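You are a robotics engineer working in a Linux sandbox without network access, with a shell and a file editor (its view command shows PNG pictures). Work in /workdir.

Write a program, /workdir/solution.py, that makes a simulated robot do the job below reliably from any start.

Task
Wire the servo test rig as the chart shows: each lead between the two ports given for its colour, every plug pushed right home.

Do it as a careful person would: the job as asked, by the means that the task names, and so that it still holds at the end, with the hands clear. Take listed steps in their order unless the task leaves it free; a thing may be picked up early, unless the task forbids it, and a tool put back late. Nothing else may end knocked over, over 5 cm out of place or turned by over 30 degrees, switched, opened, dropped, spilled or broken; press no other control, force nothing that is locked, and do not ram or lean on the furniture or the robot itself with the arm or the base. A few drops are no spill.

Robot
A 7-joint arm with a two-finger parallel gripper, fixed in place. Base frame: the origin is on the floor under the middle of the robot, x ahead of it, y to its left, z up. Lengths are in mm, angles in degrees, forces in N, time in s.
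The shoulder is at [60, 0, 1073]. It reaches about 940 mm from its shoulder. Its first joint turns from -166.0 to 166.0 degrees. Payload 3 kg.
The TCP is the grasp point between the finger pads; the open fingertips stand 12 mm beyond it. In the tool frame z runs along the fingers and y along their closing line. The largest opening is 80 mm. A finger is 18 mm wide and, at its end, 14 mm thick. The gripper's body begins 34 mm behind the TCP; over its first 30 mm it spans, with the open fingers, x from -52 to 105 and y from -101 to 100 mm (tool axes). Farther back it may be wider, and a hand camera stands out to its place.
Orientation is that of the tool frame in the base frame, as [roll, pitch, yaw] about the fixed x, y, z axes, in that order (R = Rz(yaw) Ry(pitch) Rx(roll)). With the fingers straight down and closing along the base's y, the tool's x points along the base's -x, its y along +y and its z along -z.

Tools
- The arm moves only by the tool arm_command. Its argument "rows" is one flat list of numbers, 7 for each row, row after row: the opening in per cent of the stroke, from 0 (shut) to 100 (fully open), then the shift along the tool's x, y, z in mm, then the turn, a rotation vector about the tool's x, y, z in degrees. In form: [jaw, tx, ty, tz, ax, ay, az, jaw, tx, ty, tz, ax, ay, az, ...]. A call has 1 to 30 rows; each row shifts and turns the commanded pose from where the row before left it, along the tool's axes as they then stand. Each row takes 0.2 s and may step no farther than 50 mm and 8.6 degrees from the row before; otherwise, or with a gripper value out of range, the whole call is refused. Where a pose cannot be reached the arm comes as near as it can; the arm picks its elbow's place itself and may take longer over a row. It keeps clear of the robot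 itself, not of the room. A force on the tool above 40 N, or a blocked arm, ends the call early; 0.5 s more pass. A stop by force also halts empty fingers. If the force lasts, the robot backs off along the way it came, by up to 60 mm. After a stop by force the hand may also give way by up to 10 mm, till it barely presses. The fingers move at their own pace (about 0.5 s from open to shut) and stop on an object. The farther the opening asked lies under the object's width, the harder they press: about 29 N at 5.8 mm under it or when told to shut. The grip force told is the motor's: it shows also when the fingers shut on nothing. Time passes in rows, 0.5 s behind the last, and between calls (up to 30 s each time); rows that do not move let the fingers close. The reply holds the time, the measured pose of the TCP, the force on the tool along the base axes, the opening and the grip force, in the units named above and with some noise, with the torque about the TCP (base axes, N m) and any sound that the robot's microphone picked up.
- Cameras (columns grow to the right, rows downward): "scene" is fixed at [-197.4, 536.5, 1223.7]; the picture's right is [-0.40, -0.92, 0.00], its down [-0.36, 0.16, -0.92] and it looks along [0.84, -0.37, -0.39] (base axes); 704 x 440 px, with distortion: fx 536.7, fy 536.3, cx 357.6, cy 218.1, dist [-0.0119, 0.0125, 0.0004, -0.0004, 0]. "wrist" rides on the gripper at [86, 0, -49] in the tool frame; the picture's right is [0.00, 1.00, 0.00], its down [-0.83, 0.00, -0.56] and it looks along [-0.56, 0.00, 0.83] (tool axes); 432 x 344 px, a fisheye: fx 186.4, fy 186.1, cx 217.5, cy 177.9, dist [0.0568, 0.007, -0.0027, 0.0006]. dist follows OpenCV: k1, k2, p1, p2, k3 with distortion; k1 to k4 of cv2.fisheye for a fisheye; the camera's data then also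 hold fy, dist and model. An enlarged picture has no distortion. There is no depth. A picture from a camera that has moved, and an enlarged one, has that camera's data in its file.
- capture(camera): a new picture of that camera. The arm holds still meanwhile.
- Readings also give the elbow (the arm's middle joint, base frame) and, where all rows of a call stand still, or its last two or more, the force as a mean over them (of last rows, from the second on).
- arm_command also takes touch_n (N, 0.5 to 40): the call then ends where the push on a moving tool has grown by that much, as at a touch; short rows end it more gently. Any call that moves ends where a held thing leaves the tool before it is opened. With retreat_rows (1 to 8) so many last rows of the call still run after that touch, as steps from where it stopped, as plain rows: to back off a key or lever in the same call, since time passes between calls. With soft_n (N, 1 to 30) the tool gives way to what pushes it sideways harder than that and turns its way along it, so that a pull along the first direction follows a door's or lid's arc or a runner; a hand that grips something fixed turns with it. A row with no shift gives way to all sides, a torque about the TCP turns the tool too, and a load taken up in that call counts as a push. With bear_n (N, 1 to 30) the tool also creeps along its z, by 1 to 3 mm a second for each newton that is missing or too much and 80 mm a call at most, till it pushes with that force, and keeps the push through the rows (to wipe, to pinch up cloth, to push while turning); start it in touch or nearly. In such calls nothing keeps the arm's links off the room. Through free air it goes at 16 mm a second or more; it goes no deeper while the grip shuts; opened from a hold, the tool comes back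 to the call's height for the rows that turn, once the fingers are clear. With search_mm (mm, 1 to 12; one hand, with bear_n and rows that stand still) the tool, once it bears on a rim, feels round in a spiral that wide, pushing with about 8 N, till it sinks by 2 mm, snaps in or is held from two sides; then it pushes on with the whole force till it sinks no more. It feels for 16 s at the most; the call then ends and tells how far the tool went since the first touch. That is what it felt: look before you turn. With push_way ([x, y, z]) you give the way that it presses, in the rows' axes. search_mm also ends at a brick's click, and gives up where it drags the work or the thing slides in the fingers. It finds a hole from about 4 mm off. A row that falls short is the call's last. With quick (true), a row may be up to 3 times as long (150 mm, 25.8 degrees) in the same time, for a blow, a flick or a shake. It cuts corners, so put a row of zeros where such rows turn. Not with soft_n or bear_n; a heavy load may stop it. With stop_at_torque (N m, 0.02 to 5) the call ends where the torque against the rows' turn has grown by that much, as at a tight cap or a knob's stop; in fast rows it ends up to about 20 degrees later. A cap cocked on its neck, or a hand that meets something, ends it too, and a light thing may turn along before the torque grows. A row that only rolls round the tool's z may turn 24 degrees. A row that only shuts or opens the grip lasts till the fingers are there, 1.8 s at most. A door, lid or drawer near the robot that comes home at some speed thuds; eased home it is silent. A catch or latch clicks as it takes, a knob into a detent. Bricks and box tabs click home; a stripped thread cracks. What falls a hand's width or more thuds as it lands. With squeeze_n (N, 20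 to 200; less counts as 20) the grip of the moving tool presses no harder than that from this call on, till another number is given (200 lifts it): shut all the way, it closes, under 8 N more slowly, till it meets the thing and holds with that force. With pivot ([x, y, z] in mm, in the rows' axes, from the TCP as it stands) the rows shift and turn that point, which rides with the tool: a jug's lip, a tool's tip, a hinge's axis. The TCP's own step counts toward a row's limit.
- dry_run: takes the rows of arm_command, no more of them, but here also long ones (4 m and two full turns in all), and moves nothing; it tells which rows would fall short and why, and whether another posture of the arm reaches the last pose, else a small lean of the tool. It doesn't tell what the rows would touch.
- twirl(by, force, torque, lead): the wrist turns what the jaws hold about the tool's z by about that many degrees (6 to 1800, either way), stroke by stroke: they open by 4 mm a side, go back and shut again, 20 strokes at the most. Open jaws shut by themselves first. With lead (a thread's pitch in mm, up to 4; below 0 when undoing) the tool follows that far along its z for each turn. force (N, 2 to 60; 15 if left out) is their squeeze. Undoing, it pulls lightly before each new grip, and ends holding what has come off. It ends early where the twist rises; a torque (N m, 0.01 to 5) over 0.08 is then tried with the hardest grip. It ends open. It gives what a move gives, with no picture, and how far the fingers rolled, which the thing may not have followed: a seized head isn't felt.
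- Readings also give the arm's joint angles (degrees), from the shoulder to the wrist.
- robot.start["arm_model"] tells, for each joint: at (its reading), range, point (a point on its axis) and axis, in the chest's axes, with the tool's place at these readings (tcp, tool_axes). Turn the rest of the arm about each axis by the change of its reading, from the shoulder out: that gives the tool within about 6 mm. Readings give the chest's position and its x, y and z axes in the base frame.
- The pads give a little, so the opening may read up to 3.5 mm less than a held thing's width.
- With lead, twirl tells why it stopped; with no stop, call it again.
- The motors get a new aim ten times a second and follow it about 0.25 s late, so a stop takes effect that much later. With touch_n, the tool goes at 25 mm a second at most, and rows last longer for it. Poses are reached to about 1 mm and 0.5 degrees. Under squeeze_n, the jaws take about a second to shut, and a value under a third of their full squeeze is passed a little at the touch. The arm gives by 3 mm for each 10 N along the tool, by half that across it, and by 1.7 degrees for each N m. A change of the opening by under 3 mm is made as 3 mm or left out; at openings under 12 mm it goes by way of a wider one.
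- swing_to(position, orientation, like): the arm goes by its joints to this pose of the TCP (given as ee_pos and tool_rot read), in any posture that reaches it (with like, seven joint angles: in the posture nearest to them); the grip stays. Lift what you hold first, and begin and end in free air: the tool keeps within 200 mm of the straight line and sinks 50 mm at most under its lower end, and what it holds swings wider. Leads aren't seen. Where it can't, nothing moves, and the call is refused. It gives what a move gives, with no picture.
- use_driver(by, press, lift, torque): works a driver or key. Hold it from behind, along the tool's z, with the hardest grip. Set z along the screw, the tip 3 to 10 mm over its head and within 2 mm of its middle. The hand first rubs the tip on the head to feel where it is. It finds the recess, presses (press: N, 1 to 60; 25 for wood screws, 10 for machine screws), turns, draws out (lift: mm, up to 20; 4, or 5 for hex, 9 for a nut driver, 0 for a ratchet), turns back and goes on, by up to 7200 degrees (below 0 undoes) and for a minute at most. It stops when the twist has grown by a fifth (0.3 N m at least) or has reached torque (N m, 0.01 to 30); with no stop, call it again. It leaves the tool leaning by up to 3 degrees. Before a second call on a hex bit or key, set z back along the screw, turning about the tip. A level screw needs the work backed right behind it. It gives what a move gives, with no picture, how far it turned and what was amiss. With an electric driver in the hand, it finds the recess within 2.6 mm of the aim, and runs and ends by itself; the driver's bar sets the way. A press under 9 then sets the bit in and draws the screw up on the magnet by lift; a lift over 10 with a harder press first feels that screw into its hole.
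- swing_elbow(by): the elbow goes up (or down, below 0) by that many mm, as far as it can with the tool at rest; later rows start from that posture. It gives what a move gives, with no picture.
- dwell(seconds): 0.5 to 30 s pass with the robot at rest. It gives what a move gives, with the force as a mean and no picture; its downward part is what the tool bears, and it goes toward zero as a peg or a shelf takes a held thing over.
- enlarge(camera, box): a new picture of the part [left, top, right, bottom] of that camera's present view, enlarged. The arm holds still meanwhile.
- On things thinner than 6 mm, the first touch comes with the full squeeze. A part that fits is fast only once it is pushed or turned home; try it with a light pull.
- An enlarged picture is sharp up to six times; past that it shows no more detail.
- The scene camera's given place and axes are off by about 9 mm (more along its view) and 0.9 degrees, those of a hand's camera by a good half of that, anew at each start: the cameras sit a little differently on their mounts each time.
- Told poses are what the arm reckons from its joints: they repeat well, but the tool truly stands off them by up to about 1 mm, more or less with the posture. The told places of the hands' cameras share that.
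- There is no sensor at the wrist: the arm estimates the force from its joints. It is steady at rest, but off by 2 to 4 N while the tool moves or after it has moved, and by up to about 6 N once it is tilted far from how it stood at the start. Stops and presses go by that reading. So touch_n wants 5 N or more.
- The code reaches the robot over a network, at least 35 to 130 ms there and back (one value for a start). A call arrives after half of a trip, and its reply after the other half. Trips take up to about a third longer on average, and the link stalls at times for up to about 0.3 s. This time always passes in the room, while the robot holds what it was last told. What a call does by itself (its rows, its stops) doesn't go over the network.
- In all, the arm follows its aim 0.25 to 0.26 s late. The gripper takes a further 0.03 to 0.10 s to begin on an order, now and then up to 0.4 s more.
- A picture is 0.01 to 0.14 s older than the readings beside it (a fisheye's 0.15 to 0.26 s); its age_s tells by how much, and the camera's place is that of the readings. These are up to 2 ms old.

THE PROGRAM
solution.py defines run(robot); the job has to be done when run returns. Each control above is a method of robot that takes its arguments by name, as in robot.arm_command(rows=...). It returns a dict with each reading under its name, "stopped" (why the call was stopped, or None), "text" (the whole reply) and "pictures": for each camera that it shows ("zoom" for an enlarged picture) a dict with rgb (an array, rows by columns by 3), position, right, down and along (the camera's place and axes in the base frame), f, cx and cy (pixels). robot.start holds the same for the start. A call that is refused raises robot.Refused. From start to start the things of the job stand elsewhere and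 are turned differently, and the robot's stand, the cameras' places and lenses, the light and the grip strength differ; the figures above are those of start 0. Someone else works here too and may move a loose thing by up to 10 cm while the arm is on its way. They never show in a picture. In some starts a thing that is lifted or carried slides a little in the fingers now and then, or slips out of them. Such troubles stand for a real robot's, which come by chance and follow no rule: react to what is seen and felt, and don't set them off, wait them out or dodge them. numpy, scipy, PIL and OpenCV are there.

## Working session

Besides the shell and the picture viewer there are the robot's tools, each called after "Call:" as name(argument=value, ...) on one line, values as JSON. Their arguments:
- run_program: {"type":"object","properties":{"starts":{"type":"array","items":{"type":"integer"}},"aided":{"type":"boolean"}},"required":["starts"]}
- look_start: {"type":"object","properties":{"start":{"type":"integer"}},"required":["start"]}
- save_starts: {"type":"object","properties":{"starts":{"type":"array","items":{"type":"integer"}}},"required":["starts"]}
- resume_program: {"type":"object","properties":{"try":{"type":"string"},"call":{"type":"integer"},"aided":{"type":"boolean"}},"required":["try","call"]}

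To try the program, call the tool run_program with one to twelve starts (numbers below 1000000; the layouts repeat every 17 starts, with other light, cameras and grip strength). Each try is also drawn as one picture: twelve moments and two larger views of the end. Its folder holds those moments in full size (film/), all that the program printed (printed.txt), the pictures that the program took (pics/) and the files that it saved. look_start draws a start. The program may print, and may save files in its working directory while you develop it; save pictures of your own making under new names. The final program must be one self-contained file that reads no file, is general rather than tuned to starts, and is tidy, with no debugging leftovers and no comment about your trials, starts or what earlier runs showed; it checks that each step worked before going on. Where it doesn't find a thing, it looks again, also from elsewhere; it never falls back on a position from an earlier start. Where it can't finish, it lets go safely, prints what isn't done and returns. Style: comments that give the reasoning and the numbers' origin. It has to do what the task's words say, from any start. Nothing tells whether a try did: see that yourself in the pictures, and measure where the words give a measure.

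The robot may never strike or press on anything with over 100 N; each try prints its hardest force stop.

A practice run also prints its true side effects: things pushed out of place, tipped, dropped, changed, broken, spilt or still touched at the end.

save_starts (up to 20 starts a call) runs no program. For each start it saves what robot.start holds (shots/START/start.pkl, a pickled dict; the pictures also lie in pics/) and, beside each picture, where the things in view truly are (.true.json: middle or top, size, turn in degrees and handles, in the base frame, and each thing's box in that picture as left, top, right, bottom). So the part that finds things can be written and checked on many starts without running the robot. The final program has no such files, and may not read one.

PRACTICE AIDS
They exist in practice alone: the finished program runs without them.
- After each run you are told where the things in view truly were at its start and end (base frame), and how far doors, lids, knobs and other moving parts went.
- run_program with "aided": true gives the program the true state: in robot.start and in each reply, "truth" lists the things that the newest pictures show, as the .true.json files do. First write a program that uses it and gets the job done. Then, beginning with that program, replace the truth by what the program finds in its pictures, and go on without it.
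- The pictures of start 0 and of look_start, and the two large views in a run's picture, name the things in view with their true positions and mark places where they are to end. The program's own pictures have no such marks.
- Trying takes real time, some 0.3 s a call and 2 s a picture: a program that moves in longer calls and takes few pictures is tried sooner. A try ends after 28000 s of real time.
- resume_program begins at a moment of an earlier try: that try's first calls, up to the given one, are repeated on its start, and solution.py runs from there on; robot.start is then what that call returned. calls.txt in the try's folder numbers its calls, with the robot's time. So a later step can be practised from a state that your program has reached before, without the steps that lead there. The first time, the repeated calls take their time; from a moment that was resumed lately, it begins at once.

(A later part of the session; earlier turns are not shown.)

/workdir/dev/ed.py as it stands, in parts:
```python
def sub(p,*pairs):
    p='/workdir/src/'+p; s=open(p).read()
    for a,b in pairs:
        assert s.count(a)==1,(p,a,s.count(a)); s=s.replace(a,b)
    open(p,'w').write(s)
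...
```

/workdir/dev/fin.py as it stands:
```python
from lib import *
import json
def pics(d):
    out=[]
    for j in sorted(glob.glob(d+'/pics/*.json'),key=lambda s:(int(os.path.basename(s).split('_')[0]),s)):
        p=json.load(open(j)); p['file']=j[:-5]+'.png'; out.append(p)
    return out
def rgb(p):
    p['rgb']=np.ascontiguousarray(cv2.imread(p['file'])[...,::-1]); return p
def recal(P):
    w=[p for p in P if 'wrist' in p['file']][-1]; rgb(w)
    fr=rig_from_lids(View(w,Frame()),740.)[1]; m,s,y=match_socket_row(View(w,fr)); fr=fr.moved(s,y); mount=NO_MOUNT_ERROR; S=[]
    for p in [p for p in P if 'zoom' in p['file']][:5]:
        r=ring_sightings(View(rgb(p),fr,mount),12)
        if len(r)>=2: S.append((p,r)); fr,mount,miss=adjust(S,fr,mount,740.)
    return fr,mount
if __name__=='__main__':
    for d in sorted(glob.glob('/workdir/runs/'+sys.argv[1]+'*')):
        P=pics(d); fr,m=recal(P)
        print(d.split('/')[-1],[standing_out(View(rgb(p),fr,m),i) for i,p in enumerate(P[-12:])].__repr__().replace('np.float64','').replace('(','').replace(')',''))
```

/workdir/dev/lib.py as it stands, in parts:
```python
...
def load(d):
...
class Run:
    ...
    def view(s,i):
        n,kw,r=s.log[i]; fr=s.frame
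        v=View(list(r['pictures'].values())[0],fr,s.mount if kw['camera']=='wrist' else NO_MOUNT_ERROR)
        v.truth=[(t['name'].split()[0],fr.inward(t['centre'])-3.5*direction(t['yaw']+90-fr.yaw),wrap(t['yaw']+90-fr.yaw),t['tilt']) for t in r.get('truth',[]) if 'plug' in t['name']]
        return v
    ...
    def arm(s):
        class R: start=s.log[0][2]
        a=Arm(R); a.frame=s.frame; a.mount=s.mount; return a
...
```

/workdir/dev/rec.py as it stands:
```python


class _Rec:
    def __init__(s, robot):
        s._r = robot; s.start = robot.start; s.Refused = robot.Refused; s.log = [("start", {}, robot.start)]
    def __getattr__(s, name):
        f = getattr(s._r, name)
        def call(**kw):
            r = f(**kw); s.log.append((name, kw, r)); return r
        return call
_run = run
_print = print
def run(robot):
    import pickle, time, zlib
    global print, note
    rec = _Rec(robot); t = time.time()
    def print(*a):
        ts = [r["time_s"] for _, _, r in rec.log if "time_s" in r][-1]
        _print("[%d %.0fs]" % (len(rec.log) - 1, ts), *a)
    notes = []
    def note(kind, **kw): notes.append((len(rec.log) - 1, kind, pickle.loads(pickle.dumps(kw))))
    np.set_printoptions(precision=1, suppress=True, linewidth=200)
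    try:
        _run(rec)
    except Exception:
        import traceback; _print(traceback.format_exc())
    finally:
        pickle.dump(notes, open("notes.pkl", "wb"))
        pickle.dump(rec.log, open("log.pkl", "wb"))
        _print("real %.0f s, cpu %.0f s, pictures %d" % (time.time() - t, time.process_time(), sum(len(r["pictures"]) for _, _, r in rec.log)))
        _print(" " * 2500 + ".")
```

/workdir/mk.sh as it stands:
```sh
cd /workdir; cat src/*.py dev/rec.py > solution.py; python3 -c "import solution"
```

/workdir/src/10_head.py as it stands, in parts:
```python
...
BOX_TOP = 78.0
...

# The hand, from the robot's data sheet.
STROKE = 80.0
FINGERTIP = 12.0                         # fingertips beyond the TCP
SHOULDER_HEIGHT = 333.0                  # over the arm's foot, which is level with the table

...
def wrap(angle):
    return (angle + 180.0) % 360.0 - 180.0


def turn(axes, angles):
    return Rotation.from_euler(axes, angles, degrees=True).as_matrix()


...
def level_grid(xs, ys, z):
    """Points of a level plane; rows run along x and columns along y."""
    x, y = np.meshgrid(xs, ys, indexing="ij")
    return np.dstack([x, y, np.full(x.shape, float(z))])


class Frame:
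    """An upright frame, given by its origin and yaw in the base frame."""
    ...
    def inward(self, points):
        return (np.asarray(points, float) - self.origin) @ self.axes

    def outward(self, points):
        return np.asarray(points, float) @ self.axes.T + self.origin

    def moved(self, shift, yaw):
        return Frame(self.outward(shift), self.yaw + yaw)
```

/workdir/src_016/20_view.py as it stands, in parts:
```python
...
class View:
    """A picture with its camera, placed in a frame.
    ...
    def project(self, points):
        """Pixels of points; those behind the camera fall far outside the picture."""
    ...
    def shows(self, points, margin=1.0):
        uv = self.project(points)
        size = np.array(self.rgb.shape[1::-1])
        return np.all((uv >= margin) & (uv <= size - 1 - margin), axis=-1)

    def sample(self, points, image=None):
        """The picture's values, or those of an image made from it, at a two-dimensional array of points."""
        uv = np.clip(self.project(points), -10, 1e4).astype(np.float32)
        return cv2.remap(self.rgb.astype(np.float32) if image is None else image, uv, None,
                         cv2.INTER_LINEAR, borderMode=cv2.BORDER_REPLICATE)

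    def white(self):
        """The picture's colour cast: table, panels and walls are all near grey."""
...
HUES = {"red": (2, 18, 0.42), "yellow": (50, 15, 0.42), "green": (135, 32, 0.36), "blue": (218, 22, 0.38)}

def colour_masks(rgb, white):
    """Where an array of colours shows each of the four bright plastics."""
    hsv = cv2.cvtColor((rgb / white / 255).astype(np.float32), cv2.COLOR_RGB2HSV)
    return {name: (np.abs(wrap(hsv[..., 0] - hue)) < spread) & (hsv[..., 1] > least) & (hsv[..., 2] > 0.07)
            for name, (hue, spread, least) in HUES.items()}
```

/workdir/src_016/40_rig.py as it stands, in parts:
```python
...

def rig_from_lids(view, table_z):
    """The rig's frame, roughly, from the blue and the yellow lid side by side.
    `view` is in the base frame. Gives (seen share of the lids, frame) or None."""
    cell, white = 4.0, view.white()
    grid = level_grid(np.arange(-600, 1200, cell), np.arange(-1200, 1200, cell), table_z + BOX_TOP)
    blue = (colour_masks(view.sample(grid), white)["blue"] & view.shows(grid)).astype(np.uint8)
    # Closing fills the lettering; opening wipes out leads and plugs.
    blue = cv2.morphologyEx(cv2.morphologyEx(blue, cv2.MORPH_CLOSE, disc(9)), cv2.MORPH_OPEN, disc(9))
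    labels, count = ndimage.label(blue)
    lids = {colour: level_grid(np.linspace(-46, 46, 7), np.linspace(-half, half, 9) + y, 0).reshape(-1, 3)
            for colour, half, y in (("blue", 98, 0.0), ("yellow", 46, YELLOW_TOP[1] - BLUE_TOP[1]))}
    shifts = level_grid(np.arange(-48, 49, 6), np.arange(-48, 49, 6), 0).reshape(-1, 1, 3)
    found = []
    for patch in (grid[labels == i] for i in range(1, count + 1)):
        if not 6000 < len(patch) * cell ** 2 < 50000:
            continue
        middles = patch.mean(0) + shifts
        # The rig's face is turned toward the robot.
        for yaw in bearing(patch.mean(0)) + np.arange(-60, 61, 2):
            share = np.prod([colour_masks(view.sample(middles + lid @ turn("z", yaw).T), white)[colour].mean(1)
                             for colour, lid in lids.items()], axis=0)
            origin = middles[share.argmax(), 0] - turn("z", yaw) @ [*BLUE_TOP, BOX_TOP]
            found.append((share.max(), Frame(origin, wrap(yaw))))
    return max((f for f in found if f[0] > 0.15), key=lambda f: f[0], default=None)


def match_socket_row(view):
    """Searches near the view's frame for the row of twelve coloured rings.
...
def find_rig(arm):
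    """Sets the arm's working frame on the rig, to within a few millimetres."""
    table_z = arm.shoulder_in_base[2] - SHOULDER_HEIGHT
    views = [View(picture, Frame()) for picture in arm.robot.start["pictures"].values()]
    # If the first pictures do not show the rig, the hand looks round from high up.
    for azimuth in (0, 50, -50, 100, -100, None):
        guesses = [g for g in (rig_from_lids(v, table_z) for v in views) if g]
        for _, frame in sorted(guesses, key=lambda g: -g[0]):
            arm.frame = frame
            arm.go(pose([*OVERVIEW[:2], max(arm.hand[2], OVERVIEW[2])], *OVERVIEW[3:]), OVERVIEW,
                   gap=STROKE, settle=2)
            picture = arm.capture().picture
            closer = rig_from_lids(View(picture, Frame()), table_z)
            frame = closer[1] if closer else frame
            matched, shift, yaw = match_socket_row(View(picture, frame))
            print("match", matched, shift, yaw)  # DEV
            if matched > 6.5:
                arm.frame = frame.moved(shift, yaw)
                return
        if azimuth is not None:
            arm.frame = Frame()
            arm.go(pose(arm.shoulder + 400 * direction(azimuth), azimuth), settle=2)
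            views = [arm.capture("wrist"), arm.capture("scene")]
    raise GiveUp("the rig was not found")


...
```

Call:
save_starts(starts=[3040,3041,3042,3043,3044,3045,3046,3047,3048,3049,3050,3051,3052,3053,3054,3055,3056,3057,3058,3059])

```text
shots/3040: start.pkl, pics/000_scene.true.json, pics/000_wrist.true.json
shots/3041: start.pkl, pics/000_scene.true.json, pics/000_wrist.true.json
shots/3042: start.pkl, pics/000_scene.true.json, pics/000_wrist.true.json
shots/3043: start.pkl, pics/000_scene.true.json, pics/000_wrist.true.json
shots/3044: start.pkl, pics/000_scene.true.json, pics/000_wrist.true.json
shots/3045: start.pkl, pics/000_scene.true.json, pics/000_wrist.true.json
shots/3046: start.pkl, pics/000_scene.true.json, pics/000_wrist.true.json
shots/3047: start.pkl, pics/000_scene.true.json, pics/000_wrist.true.json
shots/3048: start.pkl, pics/000_scene.true.json, pics/000_wrist.true.json
shots/3049: start.pkl, pics/000_scene.true.json, pics/000_wrist.true.json
shots/3050: start.pkl, pics/000_scene.true.json, pics/000_wrist.true.json
shots/3051: start.pkl, pics/000_scene.true.json, pics/000_wrist.true.json
shots/3052: start.pkl, pics/000_scene.true.json, pics/000_wrist.true.json
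shots/3053: start.pkl, pics/000_scene.true.json, pics/000_wrist.true.json
shots/3054: start.pkl, pics/000_scene.true.json, pics/000_wrist.true.json
shots/3055: start.pkl, pics/000_scene.true.json, pics/000_wrist.true.json
shots/3056: start.pkl, pics/000_scene.true.json, pics/000_wrist.true.json
shots/3057: start.pkl, pics/000_scene.true.json, pics/000_wrist.true.json
shots/3058: start.pkl, pics/000_scene.true.json, pics/000_wrist.true.json
shots/3059: start.pkl, pics/000_scene.true.json, pics/000_wrist.true.json
```

Call:
save_starts(starts=[3060,3061,3062,3063,3064,3065,3066,3067,3068,3069,3070,3071,3072,3073,3074,3075,3076,3077,3078,3079])

```text
shots/3060: start.pkl, pics/000_scene.true.json, pics/000_wrist.true.json
shots/3061: start.pkl, pics/000_scene.true.json, pics/000_wrist.true.json
shots/3062: start.pkl, pics/000_scene.true.json, pics/000_wrist.true.json
shots/3063: start.pkl, pics/000_scene.true.json, pics/000_wrist.true.json
shots/3064: start.pkl, pics/000_scene.true.json, pics/000_wrist.true.json
shots/3065: start.pkl, pics/000_scene.true.json, pics/000_wrist.true.json
shots/3066: start.pkl, pics/000_scene.true.json, pics/000_wrist.true.json
shots/3067: start.pkl, pics/000_scene.true.json, pics/000_wrist.true.json
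shots/3068: start.pkl, pics/000_scene.true.json, pics/000_wrist.true.json
shots/3069: start.pkl, pics/000_scene.true.json, pics/000_wrist.true.json
shots/3070: start.pkl, pics/000_scene.true.json, pics/000_wrist.true.json
shots/3071: start.pkl, pics/000_scene.true.json, pics/000_wrist.true.json
shots/3072: start.pkl, pics/000_scene.true.json, pics/000_wrist.true.json
shots/3073: start.pkl, pics/000_scene.true.json, pics/000_wrist.true.json
shots/3074: start.pkl, pics/000_scene.true.json, pics/000_wrist.true.json
shots/3075: start.pkl, pics/000_scene.true.json, pics/000_wrist.true.json
shots/3076: start.pkl, pics/000_scene.true.json, pics/000_wrist.true.json
shots/3077: start.pkl, pics/000_scene.true.json, pics/000_wrist.true.json
shots/3078: start.pkl, pics/000_scene.true.json, pics/000_wrist.true.json
shots/3079: start.pkl, pics/000_scene.true.json, pics/000_wrist.true.json
```

Call:
save_starts(starts=[3080,3081,3082,3083,3084,3085,3086,3087,3088,3089,3090,3091,3092,3093,3094,3095,3096,3097,3098,3099])

```text
shots/3080: start.pkl, pics/000_scene.true.json, pics/000_wrist.true.json
shots/3081: start.pkl, pics/000_scene.true.json, pics/000_wrist.true.json
shots/3082: start.pkl, pics/000_scene.true.json, pics/000_wrist.true.json
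shots/3083: start.pkl, pics/000_scene.true.json, pics/000_wrist.true.json
shots/3084: start.pkl, pics/000_scene.true.json, pics/000_wrist.true.json
shots/3085: start.pkl, pics/000_scene.true.json, pics/000_wrist.true.json
shots/3086: start.pkl, pics/000_scene.true.json, pics/000_wrist.true.json
shots/3087: start.pkl, pics/000_scene.true.json, pics/000_wrist.true.json
shots/3088: start.pkl, pics/000_scene.true.json, pics/000_wrist.true.json
shots/3089: start.pkl, pics/000_scene.true.json, pics/000_wrist.true.json
shots/3090: start.pkl, pics/000_scene.true.json, pics/000_wrist.true.json
shots/3091: start.pkl, pics/000_scene.true.json, pics/000_wrist.true.json
shots/3092: start.pkl, pics/000_scene.true.json, pics/000_wrist.true.json
shots/3093: start.pkl, pics/000_scene.true.json, pics/000_wrist.true.json
shots/3094: start.pkl, pics/000_scene.true.json, pics/000_wrist.true.json
shots/3095: start.pkl, pics/000_scene.true.json, pics/000_wrist.true.json
shots/3096: start.pkl, pics/000_scene.true.json, pics/000_wrist.true.json
shots/3097: start.pkl, pics/000_scene.true.json, pics/000_wrist.true.json
shots/3098: start.pkl, pics/000_scene.true.json, pics/000_wrist.true.json
shots/3099: start.pkl, pics/000_scene.true.json, pics/000_wrist.true.json
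```

Call:
save_starts(starts=[3100,3101,3102,3103,3104,3105,3106,3107,3108,3109,3110,3111,3112,3113,3114,3115,3116,3117,3118,2005])

```text
shots/3100: start.pkl, pics/000_scene.true.json, pics/000_wrist.true.json
shots/3101: start.pkl, pics/000_scene.true.json, pics/000_wrist.true.json
shots/3102: start.pkl, pics/000_scene.true.json, pics/000_wrist.true.json
shots/3103: start.pkl, pics/000_scene.true.json, pics/000_wrist.true.json
shots/3104: start.pkl, pics/000_scene.true.json, pics/000_wrist.true.json
shots/3105: start.pkl, pics/000_scene.true.json, pics/000_wrist.true.json
shots/3106: start.pkl, pics/000_scene.true.json, pics/000_wrist.true.json
shots/3107: start.pkl, pics/000_scene.true.json, pics/000_wrist.true.json
shots/3108: start.pkl, pics/000_scene.true.json, pics/000_wrist.true.json
shots/3109: start.pkl, pics/000_scene.true.json, pics/000_wrist.true.json
shots/3110: start.pkl, pics/000_scene.true.json, pics/000_wrist.true.json
shots/3111: start.pkl, pics/000_scene.true.json, pics/000_wrist.true.json
shots/3112: start.pkl, pics/000_scene.true.json, pics/000_wrist.true.json
shots/3113: start.pkl, pics/000_scene.true.json, pics/000_wrist.true.json
shots/3114: start.pkl, pics/000_scene.true.json, pics/000_wrist.true.json
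shots/3115: start.pkl, pics/000_scene.true.json, pics/000_wrist.true.json
shots/3116: start.pkl, pics/000_scene.true.json, pics/000_wrist.true.json
shots/3117: start.pkl, pics/000_scene.true.json, pics/000_wrist.true.json
shots/3118: start.pkl, pics/000_scene.true.json, pics/000_wrist.true.json
shots/2005: start.pkl, pics/000_scene.true.json, pics/000_wrist.true.json
```

```bash
cd /workdir/dev && cat > light.py <<'EOF'
from fin import *
import multiprocessing as mp
cv2.setNumThreads(1)
ref={}
for d in sorted(glob.glob('/workdir/runs/017_*')+glob.glob('/workdir/runs/022_start11*')):
    ref[int(d.split('start')[-1])%17]=recal(pics(d))[0]
def one(s):
    st=pickle.load(open('/workdir/shots/%d/start.pkl'%s,'rb')); R=ref[s%17]; out={}
    tz=st['chest position'][2]+st['arm_model']['point'][0][2]-SHOULDER_HEIGHT
    for cam,p in st['pictures'].items():
        g=rig_from_lids(View(p,Frame()),tz)
        out[cam]=None if not g else (round(g[0],2),round(np.linalg.norm(g[1].origin-R.origin)),round(wrap(g[1].yaw-R.yaw)))
    v=View(st['pictures']['wrist'],R); grid=level_grid(np.arange(-330,-20,3),np.arange(-350,350,3),0)
    im=v.sample(grid); ok=v.shows(grid,30)&(im.max(2)>25); g=cv2.medianBlur(im.mean(2).astype(np.uint8),9)[ok]
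    sv=View(st['pictures']['scene'],R); sg=cv2.medianBlur(sv.sample(grid).mean(2).astype(np.uint8),9)[sv.shows(grid,3)]
    w=v.white(); gr=v.rgb[90:250,130:300].mean(2).astype(np.float32); noise=np.median(np.abs(gr-cv2.blur(gr,(3,3))))
    return s,out,dict(med=np.median(g),hi=np.percentile(g,95),clip=(im[ok].max(1)>250).mean(),con=np.percentile(sg,92)/np.percentile(sg,25),cast=w[0]/w[2],green=w[1],noise=noise,tz=tz)
with mp.Pool(2) as p: R=p.map(one,list(range(3000,3119))+[2005])
pickle.dump(R,open('/tmp/light.pkl','wb'))
print('no guess:',[(s,s%17) for s,o,_ in R if not any(o.values())])
print('bad best:',[(s,s%17,o) for s,o,_ in R if any(o.values()) and (max(filter(None,o.values()))[1]>60 or abs(max(filter(None,o.values()))[2])>12)])
for k in R[0][2]:
    S=sorted(R,key=lambda r:r[2][k]); f=lambda L:' '.join('%d(%d):%.2f'%(r[0],r[0]%17,r[2][k]) for r in L)
    print(k,'low',f(S[:4]),'| mid %.2f'%S[60][2][k],'| high',f(S[-4:]))
EOF
timeout 570 python3 light.py
```

```text
no guess: [(2005, 16)]
bad best: [(3019, 10, {'scene': (np.float64(0.72), 68, -1), 'wrist': (np.float64(0.76), 674, -8)}), (3022, 13, {'scene': (np.float64(0.72), 70, 5), 'wrist': (np.float64(0.72), 4, 1)}), (3025, 16, {'scene': (np.float64(0.63), 9, 0), 'wrist': (np.float64(0.78), 891, 7)}), (3054, 11, {'scene': (np.float64(0.57), 875, 8), 'wrist': (np.float64(0.42), 17, 2)}), (3094, 0, {'scene': (np.float64(0.73), 14, 1), 'wrist': (np.float64(0.78), 821, 7)}), (3102, 8, {'scene': (np.float64(0.51), 19, 0), 'wrist': (np.float64(0.81), 857, 12)})]
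med low 3024(15):101.00 3099(5):101.00 3079(2):110.00 3069(9):112.00 | mid 162.00 | high 3045(2):234.00 3104(10):234.00 3053(10):242.00 3064(4):254.00
hi low 3099(5):115.00 3024(15):121.00 3079(2):129.00 3069(9):132.00 | mid 196.00 | high 3053(10):252.00 3118(7):253.00 3025(16):254.00 3064(4):255.00
clip low 3000(8):0.00 3001(9):0.00 3002(10):0.00 3003(11):0.00 | mid 0.00 | high 3104(10):0.45 3081(4):0.48 3053(10):0.53 3064(4):0.91
con low 3027(1):1.11 3051(8):1.14 3088(11):1.14 3034(8):1.14 | mid 1.27 | high 3010(1):1.68 3066(6):1.72 3016(7):1.72 3118(7):1.81
cast low 3041(15):0.97 3000(8):0.97 3071(11):0.98 3067(7):0.99 | mid 1.15 | high 3113(2):1.28 3098(4):1.29 3109(15):1.29 3078(1):1.32
green low 3054(11):0.99 3015(6):0.99 3112(1):1.00 3010(1):1.00 | mid 1.01 | high 3019(10):1.04 3114(3):1.04 3002(10):1.04 3046(3):1.04
noise low 3064(4):0.30 3020(11):0.48 3052(9):0.48 3112(1):0.48 | mid 0.96 | high 3010(1):1.67 3031(5):1.70 3048(5):1.70 3073(13):1.70
tz low 3021(12):739.70 3008(16):739.80 3027(1):739.80 3032(6):739.80 | mid 740.00 | high 3103(9):740.20 3108(14):740.20 3111(0):740.20 3112(1):740.20
```

```bash
cd /workdir/dev && cat > t1.py <<'EOF'
from fin import *
ref={}
for d in sorted(glob.glob('/workdir/runs/017_*')+glob.glob('/workdir/runs/022_start11*')):
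    f=recal(pics(d))[0]; ref[int(d.split('start')[-1])%17]=(f.origin,f.yaw)
pickle.dump(ref,open('/workdir/dev/ref.pkl','wb'))
print({k:round(np.linalg.norm(o[:2]-[60,0])) for k,(o,y) in ref.items()})
ims=[]
for s,cam in ((3019,'wrist'),(3025,'wrist'),(3054,'scene'),(3102,'wrist'),(2005,'scene'),(2005,'wrist'),(3064,'wrist'),(3064,'scene'),(3053,'wrist')):
    st=pickle.load(open('/workdir/shots/%d/start.pkl'%s,'rb')); v=View(st['pictures'][cam],Frame()); g=rig_from_lids(v,740.)
    im=np.ascontiguousarray(v.rgb[...,::-1])
    if g:
        print(s,g[1].origin,g[1].yaw,ref[s%17],st['ee_pos'])
        c=g[1].outward(np.array([[0,-148,78],[100,-148,78],[100,173,78],[0,173,78]]))
        cv2.polylines(im,[v.project(c).round().astype(np.int32)],True,(255,0,255),1)
    ims.append(cv2.resize(im,(432,320)))
cv2.imwrite('/workdir/v/a.png',np.vstack([np.hstack(ims[i:i+3]) for i in (0,3,6)]))
EOF
python3 t1.py
```

```text
{0: 660, 1: 658, 2: 722, 3: 592, 4: 722, 5: 736, 6: 707, 7: 568, 8: 635, 9: 580, 10: 622, 11: 644, 12: 723, 13: 580, 14: 686, 15: 680, 16: 685}
3019 [  756.6 -1064.7   740. ] -50.7433084421873 (array([ 306.2, -571.5,  738.2]), np.float64(-44.985715998212356)) [288.3, -332.9, 1119.3]
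3025 [1132.9 1132.4  740. ] 52.03501412046407 (array([606.9, 412.8, 739.8]), np.float64(45.00832191469093)) [427.9, 69.7, 1123.3]
3054 [1140.3 -710.5  740. ] -36.757531162801655 (array([ 271.5, -608.7,  739.9]), np.float64(-45.0452309995879)) [44.2, -387.8, 1023.2]
3102 [1075.3 1070.1  740. ] 55.024059890849486 (array([571.2, 376.7, 738.1]), np.float64(45.105400123940996)) [452.1, 91.3, 1103.8]
3064 [721.2 321.  740. ] 42.15150497269835 (array([713.3, 306.4, 739.1]), np.float64(44.97519571596847)) [421.2, 60.4, 1052.0]
3064 [682.8 301.7 740. ] 44.60630013944535 (array([713.3, 306.4, 739.1]), np.float64(44.97519571596847)) [421.2, 60.4, 1052.0]
3053 [ 302.  -547.8  740. ] -46.83605204138027 (array([ 306.2, -571.5,  738.2]), np.float64(-44.985715998212356)) [423.8, -152.7, 1070.4]
```

View /workdir/v/a.png

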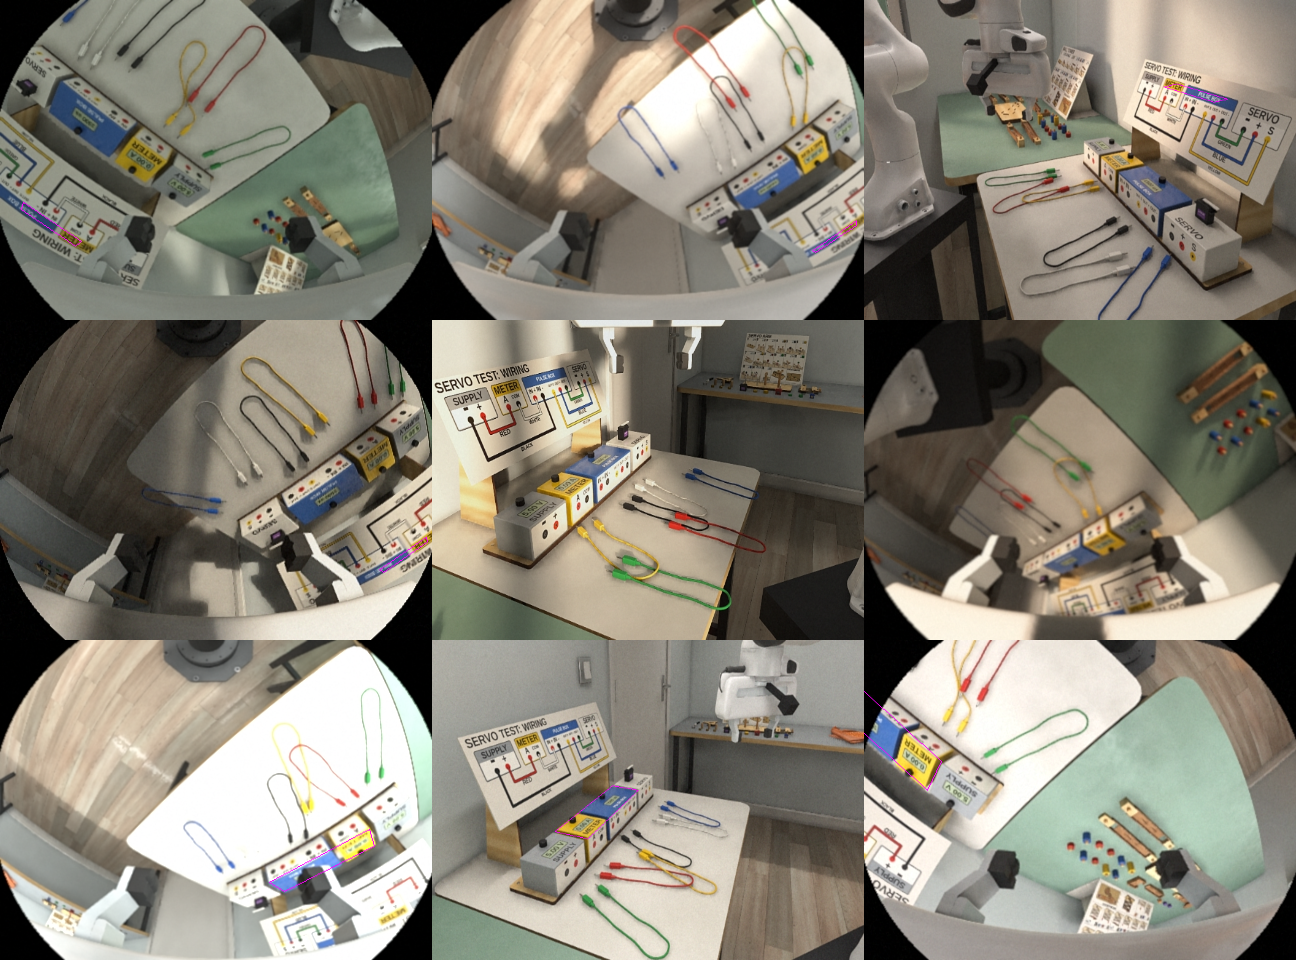

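```bash
cd /workdir && cat > /tmp/e.py <<'EOF'
import sys; sys.path.insert(0,'/workdir/dev')
from ed import *
sub('10_head.py',("STROKE = 80.0\n","STROKE = 80.0\nREACH = 940.0                            # from the shoulder\n"),("# The hand, from the robot's data sheet.","# The robot, from its data sheet."))
sub('20_view.py',('''def colour_masks(rgb, white):
    """Where an array of colours shows each of the four bright plastics."""''','''def colour_masks(rgb, white, pallor=0.0):
    """Where an array of colours shows each of the four bright plastics, which may lack
    the share `pallor` of their saturation."""'''),
("""    return {name: (np.abs(wrap(hsv[..., 0] - hue)) < spread) & (hsv[..., 1] > least) & (hsv[..., 2] > 0.07)
            for name, (hue, spread, least) in HUES.items()}""","""    hue, saturation, value = np.moveaxis(hsv, 2, 0)
    return {name: (np.abs(wrap(hue - middle)) < spread) & (saturation > least * (1 - pallor)) & (value > 0.07)
            for name, (middle, spread, least) in HUES.items()}"""))
sub('40_rig.py',
("def rig_from_lids(view, table_z):","LID_SHEEN = 0.35                         # seen at a slant, the flat lids look paler by up to this share\n\n\ndef rig_from_lids(view, shoulder):"),
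("""    grid = level_grid(np.arange(-600, 1200, cell), np.arange(-1200, 1200, cell), table_z + BOX_TOP)
    blue = (colour_masks(view.sample(grid), white)["blue"] & view.shows(grid)).astype(np.uint8)
""","""    span = np.arange(-REACH, REACH, cell)
    grid = shoulder + level_grid(span, span, BOX_TOP - SHOULDER_HEIGHT)

    def shows(colour, points):
        return colour_masks(view.sample(points), white, LID_SHEEN)[colour]

    # The chart's headings are blue and yellow too, but taken for lids they would lie far out of reach.
    near = np.linalg.norm((grid - shoulder)[..., :2], axis=2) < REACH
    blue = (shows("blue", grid) & view.shows(grid) & near).astype(np.uint8)
"""),
("""            share = np.prod([colour_masks(view.sample(middles + lid @ turn("z", yaw).T), white)[colour].mean(1)
""","""            share = np.prod([shows(colour, middles + lid @ turn("z", yaw).T).mean(1)
"""),
("""    table_z = arm.shoulder_in_base[2] - SHOULDER_HEIGHT
    views""","""    views"""),
("rig_from_lids(v, table_z)","rig_from_lids(v, arm.shoulder_in_base)"),
("rig_from_lids(View(picture, Frame()), table_z)","rig_from_lids(View(picture, Frame()), arm.shoulder_in_base)"),
)
EOF
python3 /tmp/e.py; sed -i 's/rig_from_lids(View(w,Frame()),740.)/rig_from_lids(View(w,Frame()),np.array([60,0,1073.]))/' dev/fin.py; cd dev; cat > lids.py <<'EOF'
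import lib
from fin import *
import multiprocessing as mp
cv2.setNumThreads(1)
ref={k:Frame(*v) for k,v in pickle.load(open('ref.pkl','rb')).items()}
def one(a):
    s,sheen=a; lib.LID_SHEEN=sheen
    st=pickle.load(open('/workdir/shots/%d/start.pkl'%s,'rb')); R=ref[s%17]; out={}
    for cam,p in st['pictures'].items():
        g=rig_from_lids(View(p,Frame()),np.add(st['chest position'],st['arm_model']['point'][0]))
        out[cam]=None if not g else (round(float(g[0]),2),round(np.linalg.norm(g[1].origin-R.origin)),round(wrap(g[1].yaw-R.yaw)))
    return s,out
for sheen in map(float,sys.argv[1:]):
    with mp.Pool(2) as p: R=p.map(one,[(s,sheen) for s in list(range(3000,3119))+[2005]])
    print(sheen,'no guess:',[(s,s%17) for s,o in R if not any(o.values())],{c:sum(o[c] is None for s,o in R) for c in('scene','wrist')})
    print(' bad:',[(s,c,g) for s,o in R for c,g in o.items() if g and (g[1]>75 or abs(g[2])>15)])
EOF
timeout 570 python3 lids.py 0 0.35
```

```text
0.0 no guess: [(2005, 16)] {'scene': 2, 'wrist': 3}
 bad: [(3039, 'scene', (0.59, 90, 3))]
0.35 no guess: [] {'scene': 0, 'wrist': 1}
 bad: [(3000, 'scene', (0.6, 79, 1)), (3039, 'scene', (0.8, 86, 0))]
```

```bash
cd /workdir/dev && cat > t2.py <<'EOF'
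from fin import *
ref={k:Frame(*v) for k,v in pickle.load(open('ref.pkl','rb')).items()}
A=[]
for d in sorted(glob.glob('/workdir/runs/01[567]_*')+glob.glob('/workdir/runs/022_*')):
    R=ref[int(d.split('start')[-1])%17]; w=rgb([p for p in pics(d) if 'wrist' in p['file']][-1])
    sh,fr=rig_from_lids(View(w,Frame()),np.array([60,0,1073.])); m,s,y=match_socket_row(View(w,fr)); f2=fr.moved(s,y)
    A.append([sh,*R.inward(fr.origin)[:2],wrap(fr.yaw-R.yaw),m,*R.inward(f2.origin)[:2],wrap(f2.yaw-R.yaw)])
A=np.array(A); print(A.min(0)); print(A.max(0))
EOF
python3 t2.py; sh ../mk.sh
```

```text
[  0.5 -16.9 -11.8  -1.7   7.9 -10.4 -11.5  -1.2]
[ 0.9 18.  12.   2.9 11.5  7.6  7.5  1.3]
```

Call:
run_program(starts=[3064,3053,3081,3104,3025,3118,3102,3099])

```text
start 3064: the program ran to its end; ended at 1162 s after 519 calls; force stops 1, the hardest at 40 N; side effects: none; picture: runs/029_start3064/film.png
truly, at the start (base frame, mm): green test lead middle [355.0, 391.0, 742.0]; green test plug middle [466.0, 465.0, 746.0], turned -66.0 degrees; green test plug middle [484.0, 422.0, 746.0], turned -67.0 degrees; red test lead middle [478.0, 279.0, 743.0]; red test plug middle [532.0, 403.0, 746.0], turned -33.0 degrees; red test plug middle [561.0, 369.0, 746.0], turned -27.0 degrees; yellow test lead middle [460.0, 215.0, 743.0]; yellow test plug middle [571.0, 281.0, 746.0], turned -70.0 degrees; yellow test plug middle [582.0, 267.0, 746.0], turned -58.0 degrees; black test lead middle [569.0, 221.0, 742.0]; black test plug middle [676.0, 299.0, 746.0], turned -71.0 degrees; black test plug middle [691.0, 255.0, 746.0], turned -71.0 degrees; white test lead middle [646.0, 45.0, 742.0]; white test plug middle [729.0, 153.0, 746.0], turned -40.0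 degrees; white test plug middle [751.0, 119.0, 746.0], turned -48.0 degrees; blue test lead middle [710.0, 23.0, 744.0]
truly, at the end (base frame, mm): green test lead middle [747.0, 88.0, 762.0]; green test plug middle [845.0, 159.0, 783.0], turned -45.0 degrees; green test plug middle [793.0, 212.0, 783.0], turned -45.0 degrees; red test lead middle [490.0, 342.0, 756.0]; red test plug middle [543.0, 462.0, 783.0], turned -45.0 degrees; red test plug middle [606.0, 399.0, 783.0], turned -45.0 degrees; yellow test lead middle [737.0, 100.0, 761.0]; yellow test plug middle [745.0, 260.0, 783.0], turned -44.0 degrees; yellow test plug middle [896.0, 109.0, 783.0], turned -46.0 degrees; black test lead middle [540.0, 324.0, 760.0]; black test plug middle [707.0, 298.0, 783.0], turned -45.0 degrees; black test plug middle [516.0, 489.0, 783.0], turned 135.0 degrees; white test lead middle [568.0, 268.0, 754.0]; white test plug middle [683.0, 322.0, 783.0], turned -45.0 degrees; white test plug middle [633.0, 372.0, 783.0], turned -45.0 degrees; blue test lead middle [735.0, 99.0, 757.0]
                                                                                                                                                                                                                                                                                                                                                                                                                                                                                                                                                                                                                                                                                                                                                                                                                                                                                                                                                                                                                                                                                                                                                                                                                                                                                                                                              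                                                                                                                                                                                                                                                                                                                                                                                                                                                                                                                                                                                                                                                                                                                                                                                                                                                                                                                                                                                                                                                                                                                                                                                                                                                    .

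start 3053: the program ran to its end; ended at 879 s after 355 calls; force stops 0; side effects: none; picture: runs/029_start3053/film.png
truly, at the start (base frame, mm): green test lead middle [415.0, -234.0, 742.0]; green test plug middle [491.0, -344.0, 746.0], turned -155.0 degrees; green test plug middle [449.0, -363.0, 746.0], turned -155.0 degrees; red test lead middle [198.0, -299.0, 742.0]; red test plug middle [315.0, -356.0, 746.0], turned -126.0 degrees; red test plug middle [288.0, -393.0, 746.0], turned -126.0 degrees; yellow test lead middle [247.0, -399.0, 742.0]; yellow test plug middle [378.0, -418.0, 746.0], turned -134.0 degrees; yellow test plug middle [346.0, -451.0, 746.0], turned -134.0 degrees; black test lead middle [93.0, -437.0, 742.0]; black test plug middle [196.0, -517.0, 746.0], turned -138.0 degrees; black test plug middle [162.0, -548.0, 746.0], turned -138.0 degrees; white test lead middle [59.0, -550.0, 742.0]; white test plug middle [171.0, -621.0, 746.0], turned -132.0 degrees; white test plug middle [140.0, -655.0, 746.0], turned -132.0 degrees; blue test lead middle [-39.0, -587.0, 742.0]
truly, at the end (base frame, mm): green test lead middle [95.0, -601.0, 757.0]; green test plug middle [159.0, -704.0, 783.0], turned -135.0 degrees; green test plug middle [212.0, -652.0, 783.0], turned -135.0 degrees; red test lead middle [340.0, -348.0, 757.0]; red test plug middle [462.0, -401.0, 783.0], turned -135.0 degrees; red test plug middle [399.0, -464.0, 783.0], turned -135.0 degrees; yellow test lead middle [119.0, -605.0, 768.0]; yellow test plug middle [108.0, -755.0, 783.0], turned 45.0 degrees; yellow test plug middle [260.0, -604.0, 783.0], turned -135.0 degrees; black test lead middle [320.0, -397.0, 771.0]; black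 test plug middle [298.0, -565.0, 783.0], turned 45.0 degrees; black test plug middle [489.0, -374.0, 783.0], turned -135.0 degrees; white test lead middle [258.0, -425.0, 757.0]; white test plug middle [372.0, -491.0, 783.0], turned -135.0 degrees; white test plug middle [322.0, -541.0, 783.0], turned -135.0 degrees; blue test lead middle [93.0, -598.0, 762.0]
                                                                                                                                                                                                                                                                                                                                                                                                                                                                                                                                                                                                                                                                                                                                                                                                                                                                                                                                                                                                                                                                                                                                                                                                                                                                                                                                                                                                                                                                                                                                                                                                                                                                                                                                                                                                                                                                                                                                                                                                                                                                                                                    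                                                                                                                                                                                                                                                                                                                                                                                                                                                                              .

start 3081: the program ran to its end; ended at 954 s after 394 calls; force stops 0; side effects: none; picture: runs/029_start3081/film.png
truly, at the start (base frame, mm): green test lead middle [355.0, 391.0, 742.0]; green test plug middle [466.0, 465.0, 746.0], turned -66.0 degrees; green test plug middle [484.0, 422.0, 746.0], turned -67.0 degrees; red test lead middle [478.0, 279.0, 743.0]; red test plug middle [532.0, 403.0, 746.0], turned -33.0 degrees; red test plug middle [561.0, 369.0, 746.0], turned -27.0 degrees; yellow test lead middle [460.0, 215.0, 743.0]; yellow test plug middle [571.0, 281.0, 746.0], turned -70.0 degrees; yellow test plug middle [582.0, 267.0, 746.0], turned -58.0 degrees; black test lead middle [569.0, 221.0, 742.0]; black test plug middle [676.0, 299.0, 746.0], turned -71.0 degrees; black test plug middle [691.0, 255.0, 746.0], turned -71.0 degrees; white test lead middle [646.0, 45.0, 742.0]; white test plug middle [729.0, 153.0, 746.0], turned -40.0 degrees; white test plug middle [751.0, 119.0, 746.0], turned -48.0 degrees; blue test lead middle [710.0, 23.0, 744.0]
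truly, at the end (base frame, mm): green test lead middle [752.0, 84.0, 764.0]; green test plug middle [845.0, 159.0, 783.0], turned 158.0 degrees; green test plug middle [793.0, 212.0, 783.0], turned -45.0 degrees; red test lead middle [488.0, 342.0, 758.0]; red test plug middle [543.0, 462.0, 783.0], turned -45.0 degrees; red test plug middle [606.0, 399.0, 783.0], turned -66.0 degrees; yellow test lead middle [735.0, 104.0, 758.0]; yellow test plug middle [745.0, 260.0, 783.0], turned -45.0 degrees; yellow test plug middle [896.0, 109.0, 783.0], turned -45.0 degrees; black test lead middle [541.0, 317.0, 761.0]; black test plug middle [516.0, 489.0, 783.0], turned -45.0 degrees; black test plug middle [707.0, 298.0, 783.0], turned -45.0 degrees; white test lead middle [562.0, 263.0, 758.0]; white test plug middle [632.0, 372.0, 783.0], turned -45.0 degrees; white test plug middle [683.0, 322.0, 783.0], turned -45.0 degrees; blue test lead middle [733.0, 102.0, 755.0]
                                                                                                                                                                                                                                                                                                                                                                                                                                                                                                                                                                                                                                                                                                                                                                                                                                                                                                                                                                                                                                                                                                                                                                                                                                                                                                                                                                                                                                                                      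                                                                                                                                                                                                                                                                                                                                                                                                                                                                                                                                                                                                                                                                                                                                                                                                                                                                                                                                                                                                                                                                                                                            .

start 3104: the program ran to its end; ended at 888 s after 361 calls; force stops 0; side effects: none; picture: runs/029_start3104/film.png
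truly, at the start (base frame, mm): green test lead middle [415.0, -234.0, 742.0]; green test plug middle [491.0, -344.0, 746.0], turned -155.0 degrees; green test plug middle [449.0, -363.0, 746.0], turned -155.0 degrees; red test lead middle [198.0, -299.0, 742.0]; red test plug middle [315.0, -356.0, 746.0], turned -126.0 degrees; red test plug middle [288.0, -393.0, 746.0], turned -126.0 degrees; yellow test lead middle [247.0, -399.0, 742.0]; yellow test plug middle [378.0, -418.0, 746.0], turned -134.0 degrees; yellow test plug middle [346.0, -451.0, 746.0], turned -134.0 degrees; black test lead middle [93.0, -437.0, 742.0]; black test plug middle [196.0, -517.0, 746.0], turned -138.0 degrees; black test plug middle [162.0, -548.0, 746.0], turned -138.0 degrees; white test lead middle [59.0, -550.0, 742.0]; white test plug middle [171.0, -621.0, 746.0], turned -132.0 degrees; white test plug middle [140.0, -655.0, 746.0], turned -132.0 degrees; blue test lead middle [-39.0, -587.0, 742.0]
truly, at the end (base frame, mm): green test lead middle [90.0, -594.0, 759.0]; green test plug middle [212.0, -652.0, 783.0], turned -169.0 degrees; green test plug middle [159.0, -704.0, 783.0], turned -135.0 degrees; red test lead middle [343.0, -356.0, 758.0]; red test plug middle [399.0, -464.0, 783.0], turned -135.0 degrees; red test plug middle [462.0, -401.0, 783.0], turned -135.0 degrees; yellow test lead middle [94.0, -617.0, 760.0]; yellow test plug middle [260.0, -604.0, 783.0], turned -135.0 degrees; yellow test plug middle [108.0, -755.0, 783.0], turned -135.0 degrees; black test lead middle [322.0, -397.0, 769.0]; black test plug middle [298.0, -565.0, 783.0], turned -135.0 degrees; black test plug middle [489.0, -374.0, 783.0], turned 45.0 degrees; white test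 lead middle [264.0, -427.0, 757.0]; white test plug middle [322.0, -541.0, 783.0], turned -135.0 degrees; white test plug middle [372.0, -491.0, 783.0], turned -135.0 degrees; blue test lead middle [97.0, -593.0, 761.0]
                                                                                                                                                                                                                                                                                                                                                                                                                                                                                                                                                                                                                                                                                                                                                                                                                                                                                                                                                                                                                                                                                                                                                                                                                                                                                                                                                                                                                                                                                                                                                                                                                                                                                                                                                                                                                                                                                                                                                                                                                                                                                                                                                                                                                                                                   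                                                                                                                                                                                                                                                                                                                               .

start 3025: the program ran to its end; ended at 1041 s after 446 calls; force stops 0; side effects: none; picture: runs/029_start3025/film.png
truly, at the start (base frame, mm): green test lead middle [221.0, 365.0, 742.0]; green test plug middle [295.0, 475.0, 746.0], turned -44.0 degrees; green test plug middle [328.0, 443.0, 746.0], turned -44.0 degrees; red test lead middle [336.0, 192.0, 741.0]; red test plug middle [412.0, 297.0, 746.0], turned -47.0 degrees; red test plug middle [444.0, 265.0, 746.0], turned -47.0 degrees; yellow test lead middle [353.0, 445.0, 743.0]; yellow test plug middle [465.0, 516.0, 746.0], turned -72.0 degrees; yellow test plug middle [480.0, 472.0, 746.0], turned -72.0 degrees; black test lead middle [454.0, 276.0, 742.0]; black test plug middle [536.0, 377.0, 746.0], turned -49.0 degrees; black test plug middle [566.0, 342.0, 746.0], turned -49.0 degrees; white test lead middle [521.0, 234.0, 742.0]; white test plug middle [628.0, 312.0, 746.0], turned -64.0 degrees; white test plug middle [648.0, 271.0, 746.0], turned -64.0 degrees; blue test lead middle [544.0, 51.0, 742.0]
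truly, at the end (base frame, mm): green test lead middle [622.0, 201.0, 765.0]; green test plug middle [739.0, 266.0, 783.0], turned 147.0 degrees; green test plug middle [687.0, 318.0, 783.0], turned 135.0 degrees; red test lead middle [389.0, 450.0, 760.0]; red test plug middle [500.0, 505.0, 783.0], turned -45.0 degrees; red test plug middle [437.0, 568.0, 783.0], turned -45.0 degrees; yellow test lead middle [645.0, 207.0, 768.0]; yellow test plug middle [790.0, 215.0, 783.0], turned -62.0 degrees; yellow test plug middle [639.0, 366.0, 783.0], turned -45.0 degrees; black test lead middle [432.0, 427.0, 757.0]; black test plug middle [410.0, 595.0, 783.0], turned -45.0 degrees; black test plug middle [600.0, 404.0, 783.0], turned -45.0 degrees; white test lead middle [467.0, 367.0, 758.0]; white test plug middle [577.0, 428.0, 783.0], turned -45.0 degrees; white test plug middle [526.0, 478.0, 783.0], turned -45.0 degrees; blue test lead middle [632.0, 200.0, 763.0]
                                                                                                                                                                                                                                                                                                                                                                                                                                                                                                                                                                                                                                                                                                                                                                                                                                                                                                                                                                                                                                                                                                                                                                                                                                                                                                                                                                                                                                                                     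                                                                                                                                                                                                                                                                                                                                                                                                                                                                                                                                                                                                                                                                                                                                                                                                                                                                                                                                                                                                                                                                                                                             .

start 3118: the program ran to its end; ended at 1293 s after 488 calls; force stops 0; side effects: none; picture: runs/029_start3118/film.png
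truly, at the start (base frame, mm): green test lead middle [433.0, 177.0, 742.0]; green test plug middle [557.0, 227.0, 746.0], turned -78.0 degrees; green test plug middle [566.0, 182.0, 746.0], turned -78.0 degrees; red test lead middle [346.0, 97.0, 742.0]; red test plug middle [476.0, 85.0, 746.0], turned -105.0 degrees; red test plug middle [464.0, 41.0, 746.0], turned -105.0 degrees; yellow test lead middle [368.0, -19.0, 742.0]; yellow test plug middle [501.0, -4.0, 746.0], turned -93.0 degrees; yellow test plug middle [498.0, -50.0, 746.0], turned -93.0 degrees; black test lead middle [375.0, -193.0, 742.0]; black test plug middle [490.0, -131.0, 746.0], turned -72.0 degrees; black test plug middle [504.0, -175.0, 746.0], turned -72.0 degrees; white test lead middle [494.0, -184.0, 745.0]; white test plug middle [584.0, -92.0, 746.0], turned -93.0 degrees; white test plug middle [581.0, -138.0, 746.0], turned -93.0 degrees; blue test lead middle [428.0, -465.0, 741.0]
truly, at the end (base frame, mm): green test lead middle [483.0, -247.0, 756.0]; green test plug middle [610.0, -211.0, 783.0], turned -90.0 degrees; green test plug middle [610.0, -285.0, 783.0], turned -90.0 degrees; red test lead middle [486.0, 96.0, 758.0]; red test plug middle [610.0, 143.0, 783.0], turned -90.0 degrees; red test plug middle [610.0, 54.0, 783.0], turned -90.0 degrees; yellow test lead middle [492.0, -251.0, 761.0]; yellow test plug middle [610.0, -143.0, 783.0], turned -90.0 degrees; yellow test plug middle [610.0, -357.0, 783.0], turned -90.0 degrees; black test lead middle [507.0, 45.0, 768.0]; black test plug middle [610.0, -89.0, 783.0], turned -90.0 degrees; black test plug middle [610.0, 181.0, 783.0], turned 90.0 degrees; white test lead middle [575.0, -92.0, 760.0];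 white test plug middle [610.0, -55.0, 783.0], turned -90.0 degrees; white test plug middle [610.0, 16.0, 783.0], turned -90.0 degrees; blue test lead middle [500.0, -251.0, 762.0]
                                                                                                                                                                                                                                                                                                                                                                                                                                                                                                                                                                                                                                                                                                                                                                                                                                                                                                                                                                                                                                                                                                                                                                                                                                                                                                                                                                                                                                                                                                                                                                                                                                                                                                                                                                                                                                                                                                                                                                                                                                                                                                                                                                                                                                                                                                           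                                                                                                                                                                                                                                                                                       .

start 3102: the program ran to its end; ended at 952 s after 397 calls; force stops 0; side effects: none; picture: runs/029_start3102/film.png
truly, at the start (base frame, mm): green test lead middle [202.0, 512.0, 742.0]; green test plug middle [313.0, 585.0, 746.0], turned -67.0 degrees; green test plug middle [331.0, 542.0, 746.0], turned -67.0 degrees; red test lead middle [262.0, 414.0, 742.0]; red test plug middle [369.0, 487.0, 746.0], turned -66.0 degrees; red test plug middle [388.0, 446.0, 746.0], turned -66.0 degrees; yellow test lead middle [382.0, 226.0, 742.0]; yellow test plug middle [442.0, 345.0, 746.0], turned -37.0 degrees; yellow test plug middle [479.0, 318.0, 746.0], turned -37.0 degrees; black test lead middle [478.0, 217.0, 742.0]; black test plug middle [555.0, 322.0, 746.0], turned -47.0 degrees; black test plug middle [587.0, 288.0, 746.0], turned -47.0 degrees; white test lead middle [500.0, 108.0, 742.0]; white test plug middle [597.0, 200.0, 746.0], turned -57.0 degrees; white test plug middle [623.0, 161.0, 746.0], turned -57.0 degrees; blue test lead middle [700.0, -36.0, 740.0]
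truly, at the end (base frame, mm): green test lead middle [586.0, 178.0, 756.0]; green test plug middle [704.0, 230.0, 783.0], turned -45.0 degrees; green test plug middle [652.0, 282.0, 783.0], turned -45.0 degrees; red test lead middle [347.0, 411.0, 759.0]; red test plug middle [401.0, 533.0, 783.0], turned -45.0 degrees; red test plug middle [464.0, 470.0, 783.0], turned -45.0 degrees; yellow test lead middle [594.0, 174.0, 760.0]; yellow test plug middle [604.0, 331.0, 783.0], turned -45.0 degrees; yellow test plug middle [755.0, 179.0, 783.0], turned -45.0 degrees; black test lead middle [400.0, 384.0, 771.0]; black test plug middle [565.0, 368.0, 783.0], turned -45.0 degrees; black test plug middle [374.0, 559.0, 783.0], turned 136.0 degrees; white test lead middle [427.0, 326.0, 759.0]; white test plug middle [491.0, 443.0, 783.0], turned -45.0 degrees; white test plug middle [541.0, 393.0, 783.0], turned -45.0 degrees; blue test lead middle [600.0, 178.0, 762.0]
                                                                                                                                                                                                                                                                                                                                                                                                                                                                                                                                                                                                                                                                                                                                                                                                                                                                                                                                                                                                                                                                                                                                                                                                                                                                                                                                                                                                                                                                     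                                                                                                                                                                                                                                                                                                                                                                                                                                                                                                                                                                                                                                                                                                                                                                                                                                                                                                                                                                                                                                                                                                                             .

start 3099: the program ran to its end; ended at 980 s after 400 calls; force stops 0; side effects: none; picture: runs/029_start3099/film.png
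truly, at the start (base frame, mm): green test lead middle [336.0, 526.0, 742.0]; green test plug middle [358.0, 657.0, 746.0], turned -19.0 degrees; green test plug middle [401.0, 642.0, 746.0], turned -19.0 degrees; red test lead middle [338.0, 314.0, 742.0]; red test plug middle [409.0, 424.0, 746.0], turned -42.0 degrees; red test plug middle [434.0, 400.0, 746.0], turned -38.0 degrees; yellow test lead middle [428.0, 404.0, 743.0]; yellow test plug middle [529.0, 488.0, 746.0], turned -59.0 degrees; yellow test plug middle [553.0, 448.0, 746.0], turned -59.0 degrees; black test lead middle [474.0, 325.0, 742.0]; black test plug middle [593.0, 367.0, 746.0], turned -83.0 degrees; black test plug middle [609.0, 323.0, 746.0], turned -83.0 degrees; white test lead middle [631.0, 212.0, 742.0]; white test plug middle [695.0, 329.0, 746.0], turned -38.0 degrees; white test plug middle [731.0, 300.0, 746.0], turned -38.0 degrees; blue test lead middle [711.0, 27.0, 742.0]
truly, at the end (base frame, mm): green test lead middle [653.0, 242.0, 759.0]; green test plug middle [722.0, 353.0, 783.0], turned -45.0 degrees; green test plug middle [775.0, 301.0, 783.0], turned -45.0 degrees; red test lead middle [418.0, 481.0, 759.0]; red test plug middle [472.0, 604.0, 783.0], turned -45.0 degrees; red test plug middle [535.0, 541.0, 783.0], turned -45.0 degrees; yellow test lead middle [660.0, 258.0, 763.0]; yellow test plug middle [826.0, 250.0, 783.0], turned -45.0 degrees; yellow test plug middle [674.0, 401.0, 783.0], turned 135.0 degrees; black test lead middle [467.0, 463.0, 770.0]; black test plug middle [636.0, 439.0, 783.0], turned -45.0 degrees; black test plug middle [445.0, 630.0, 783.0], turned 135.0 degrees; white test lead middle [491.0, 406.0, 757.0]; white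 test plug middle [562.0, 514.0, 783.0], turned -45.0 degrees; white test plug middle [612.0, 463.0, 783.0], turned -45.0 degrees; blue test lead middle [664.0, 239.0, 761.0]
                                                                                                                                                                                                                                                                                                                                                                                                                                                                                                                                                                                                                                                                                                                                                                                                                                                                                                                                                                                                                                                                                                                                                                                                                                                                                                                                                                                                                                                                                                                                                                                                                                                                                                                                                                                                                                                                                                                                                                                                                                                                                                                                                                                                                                                                                                                 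                                                                                                                                                                                                                                                                                 .
```

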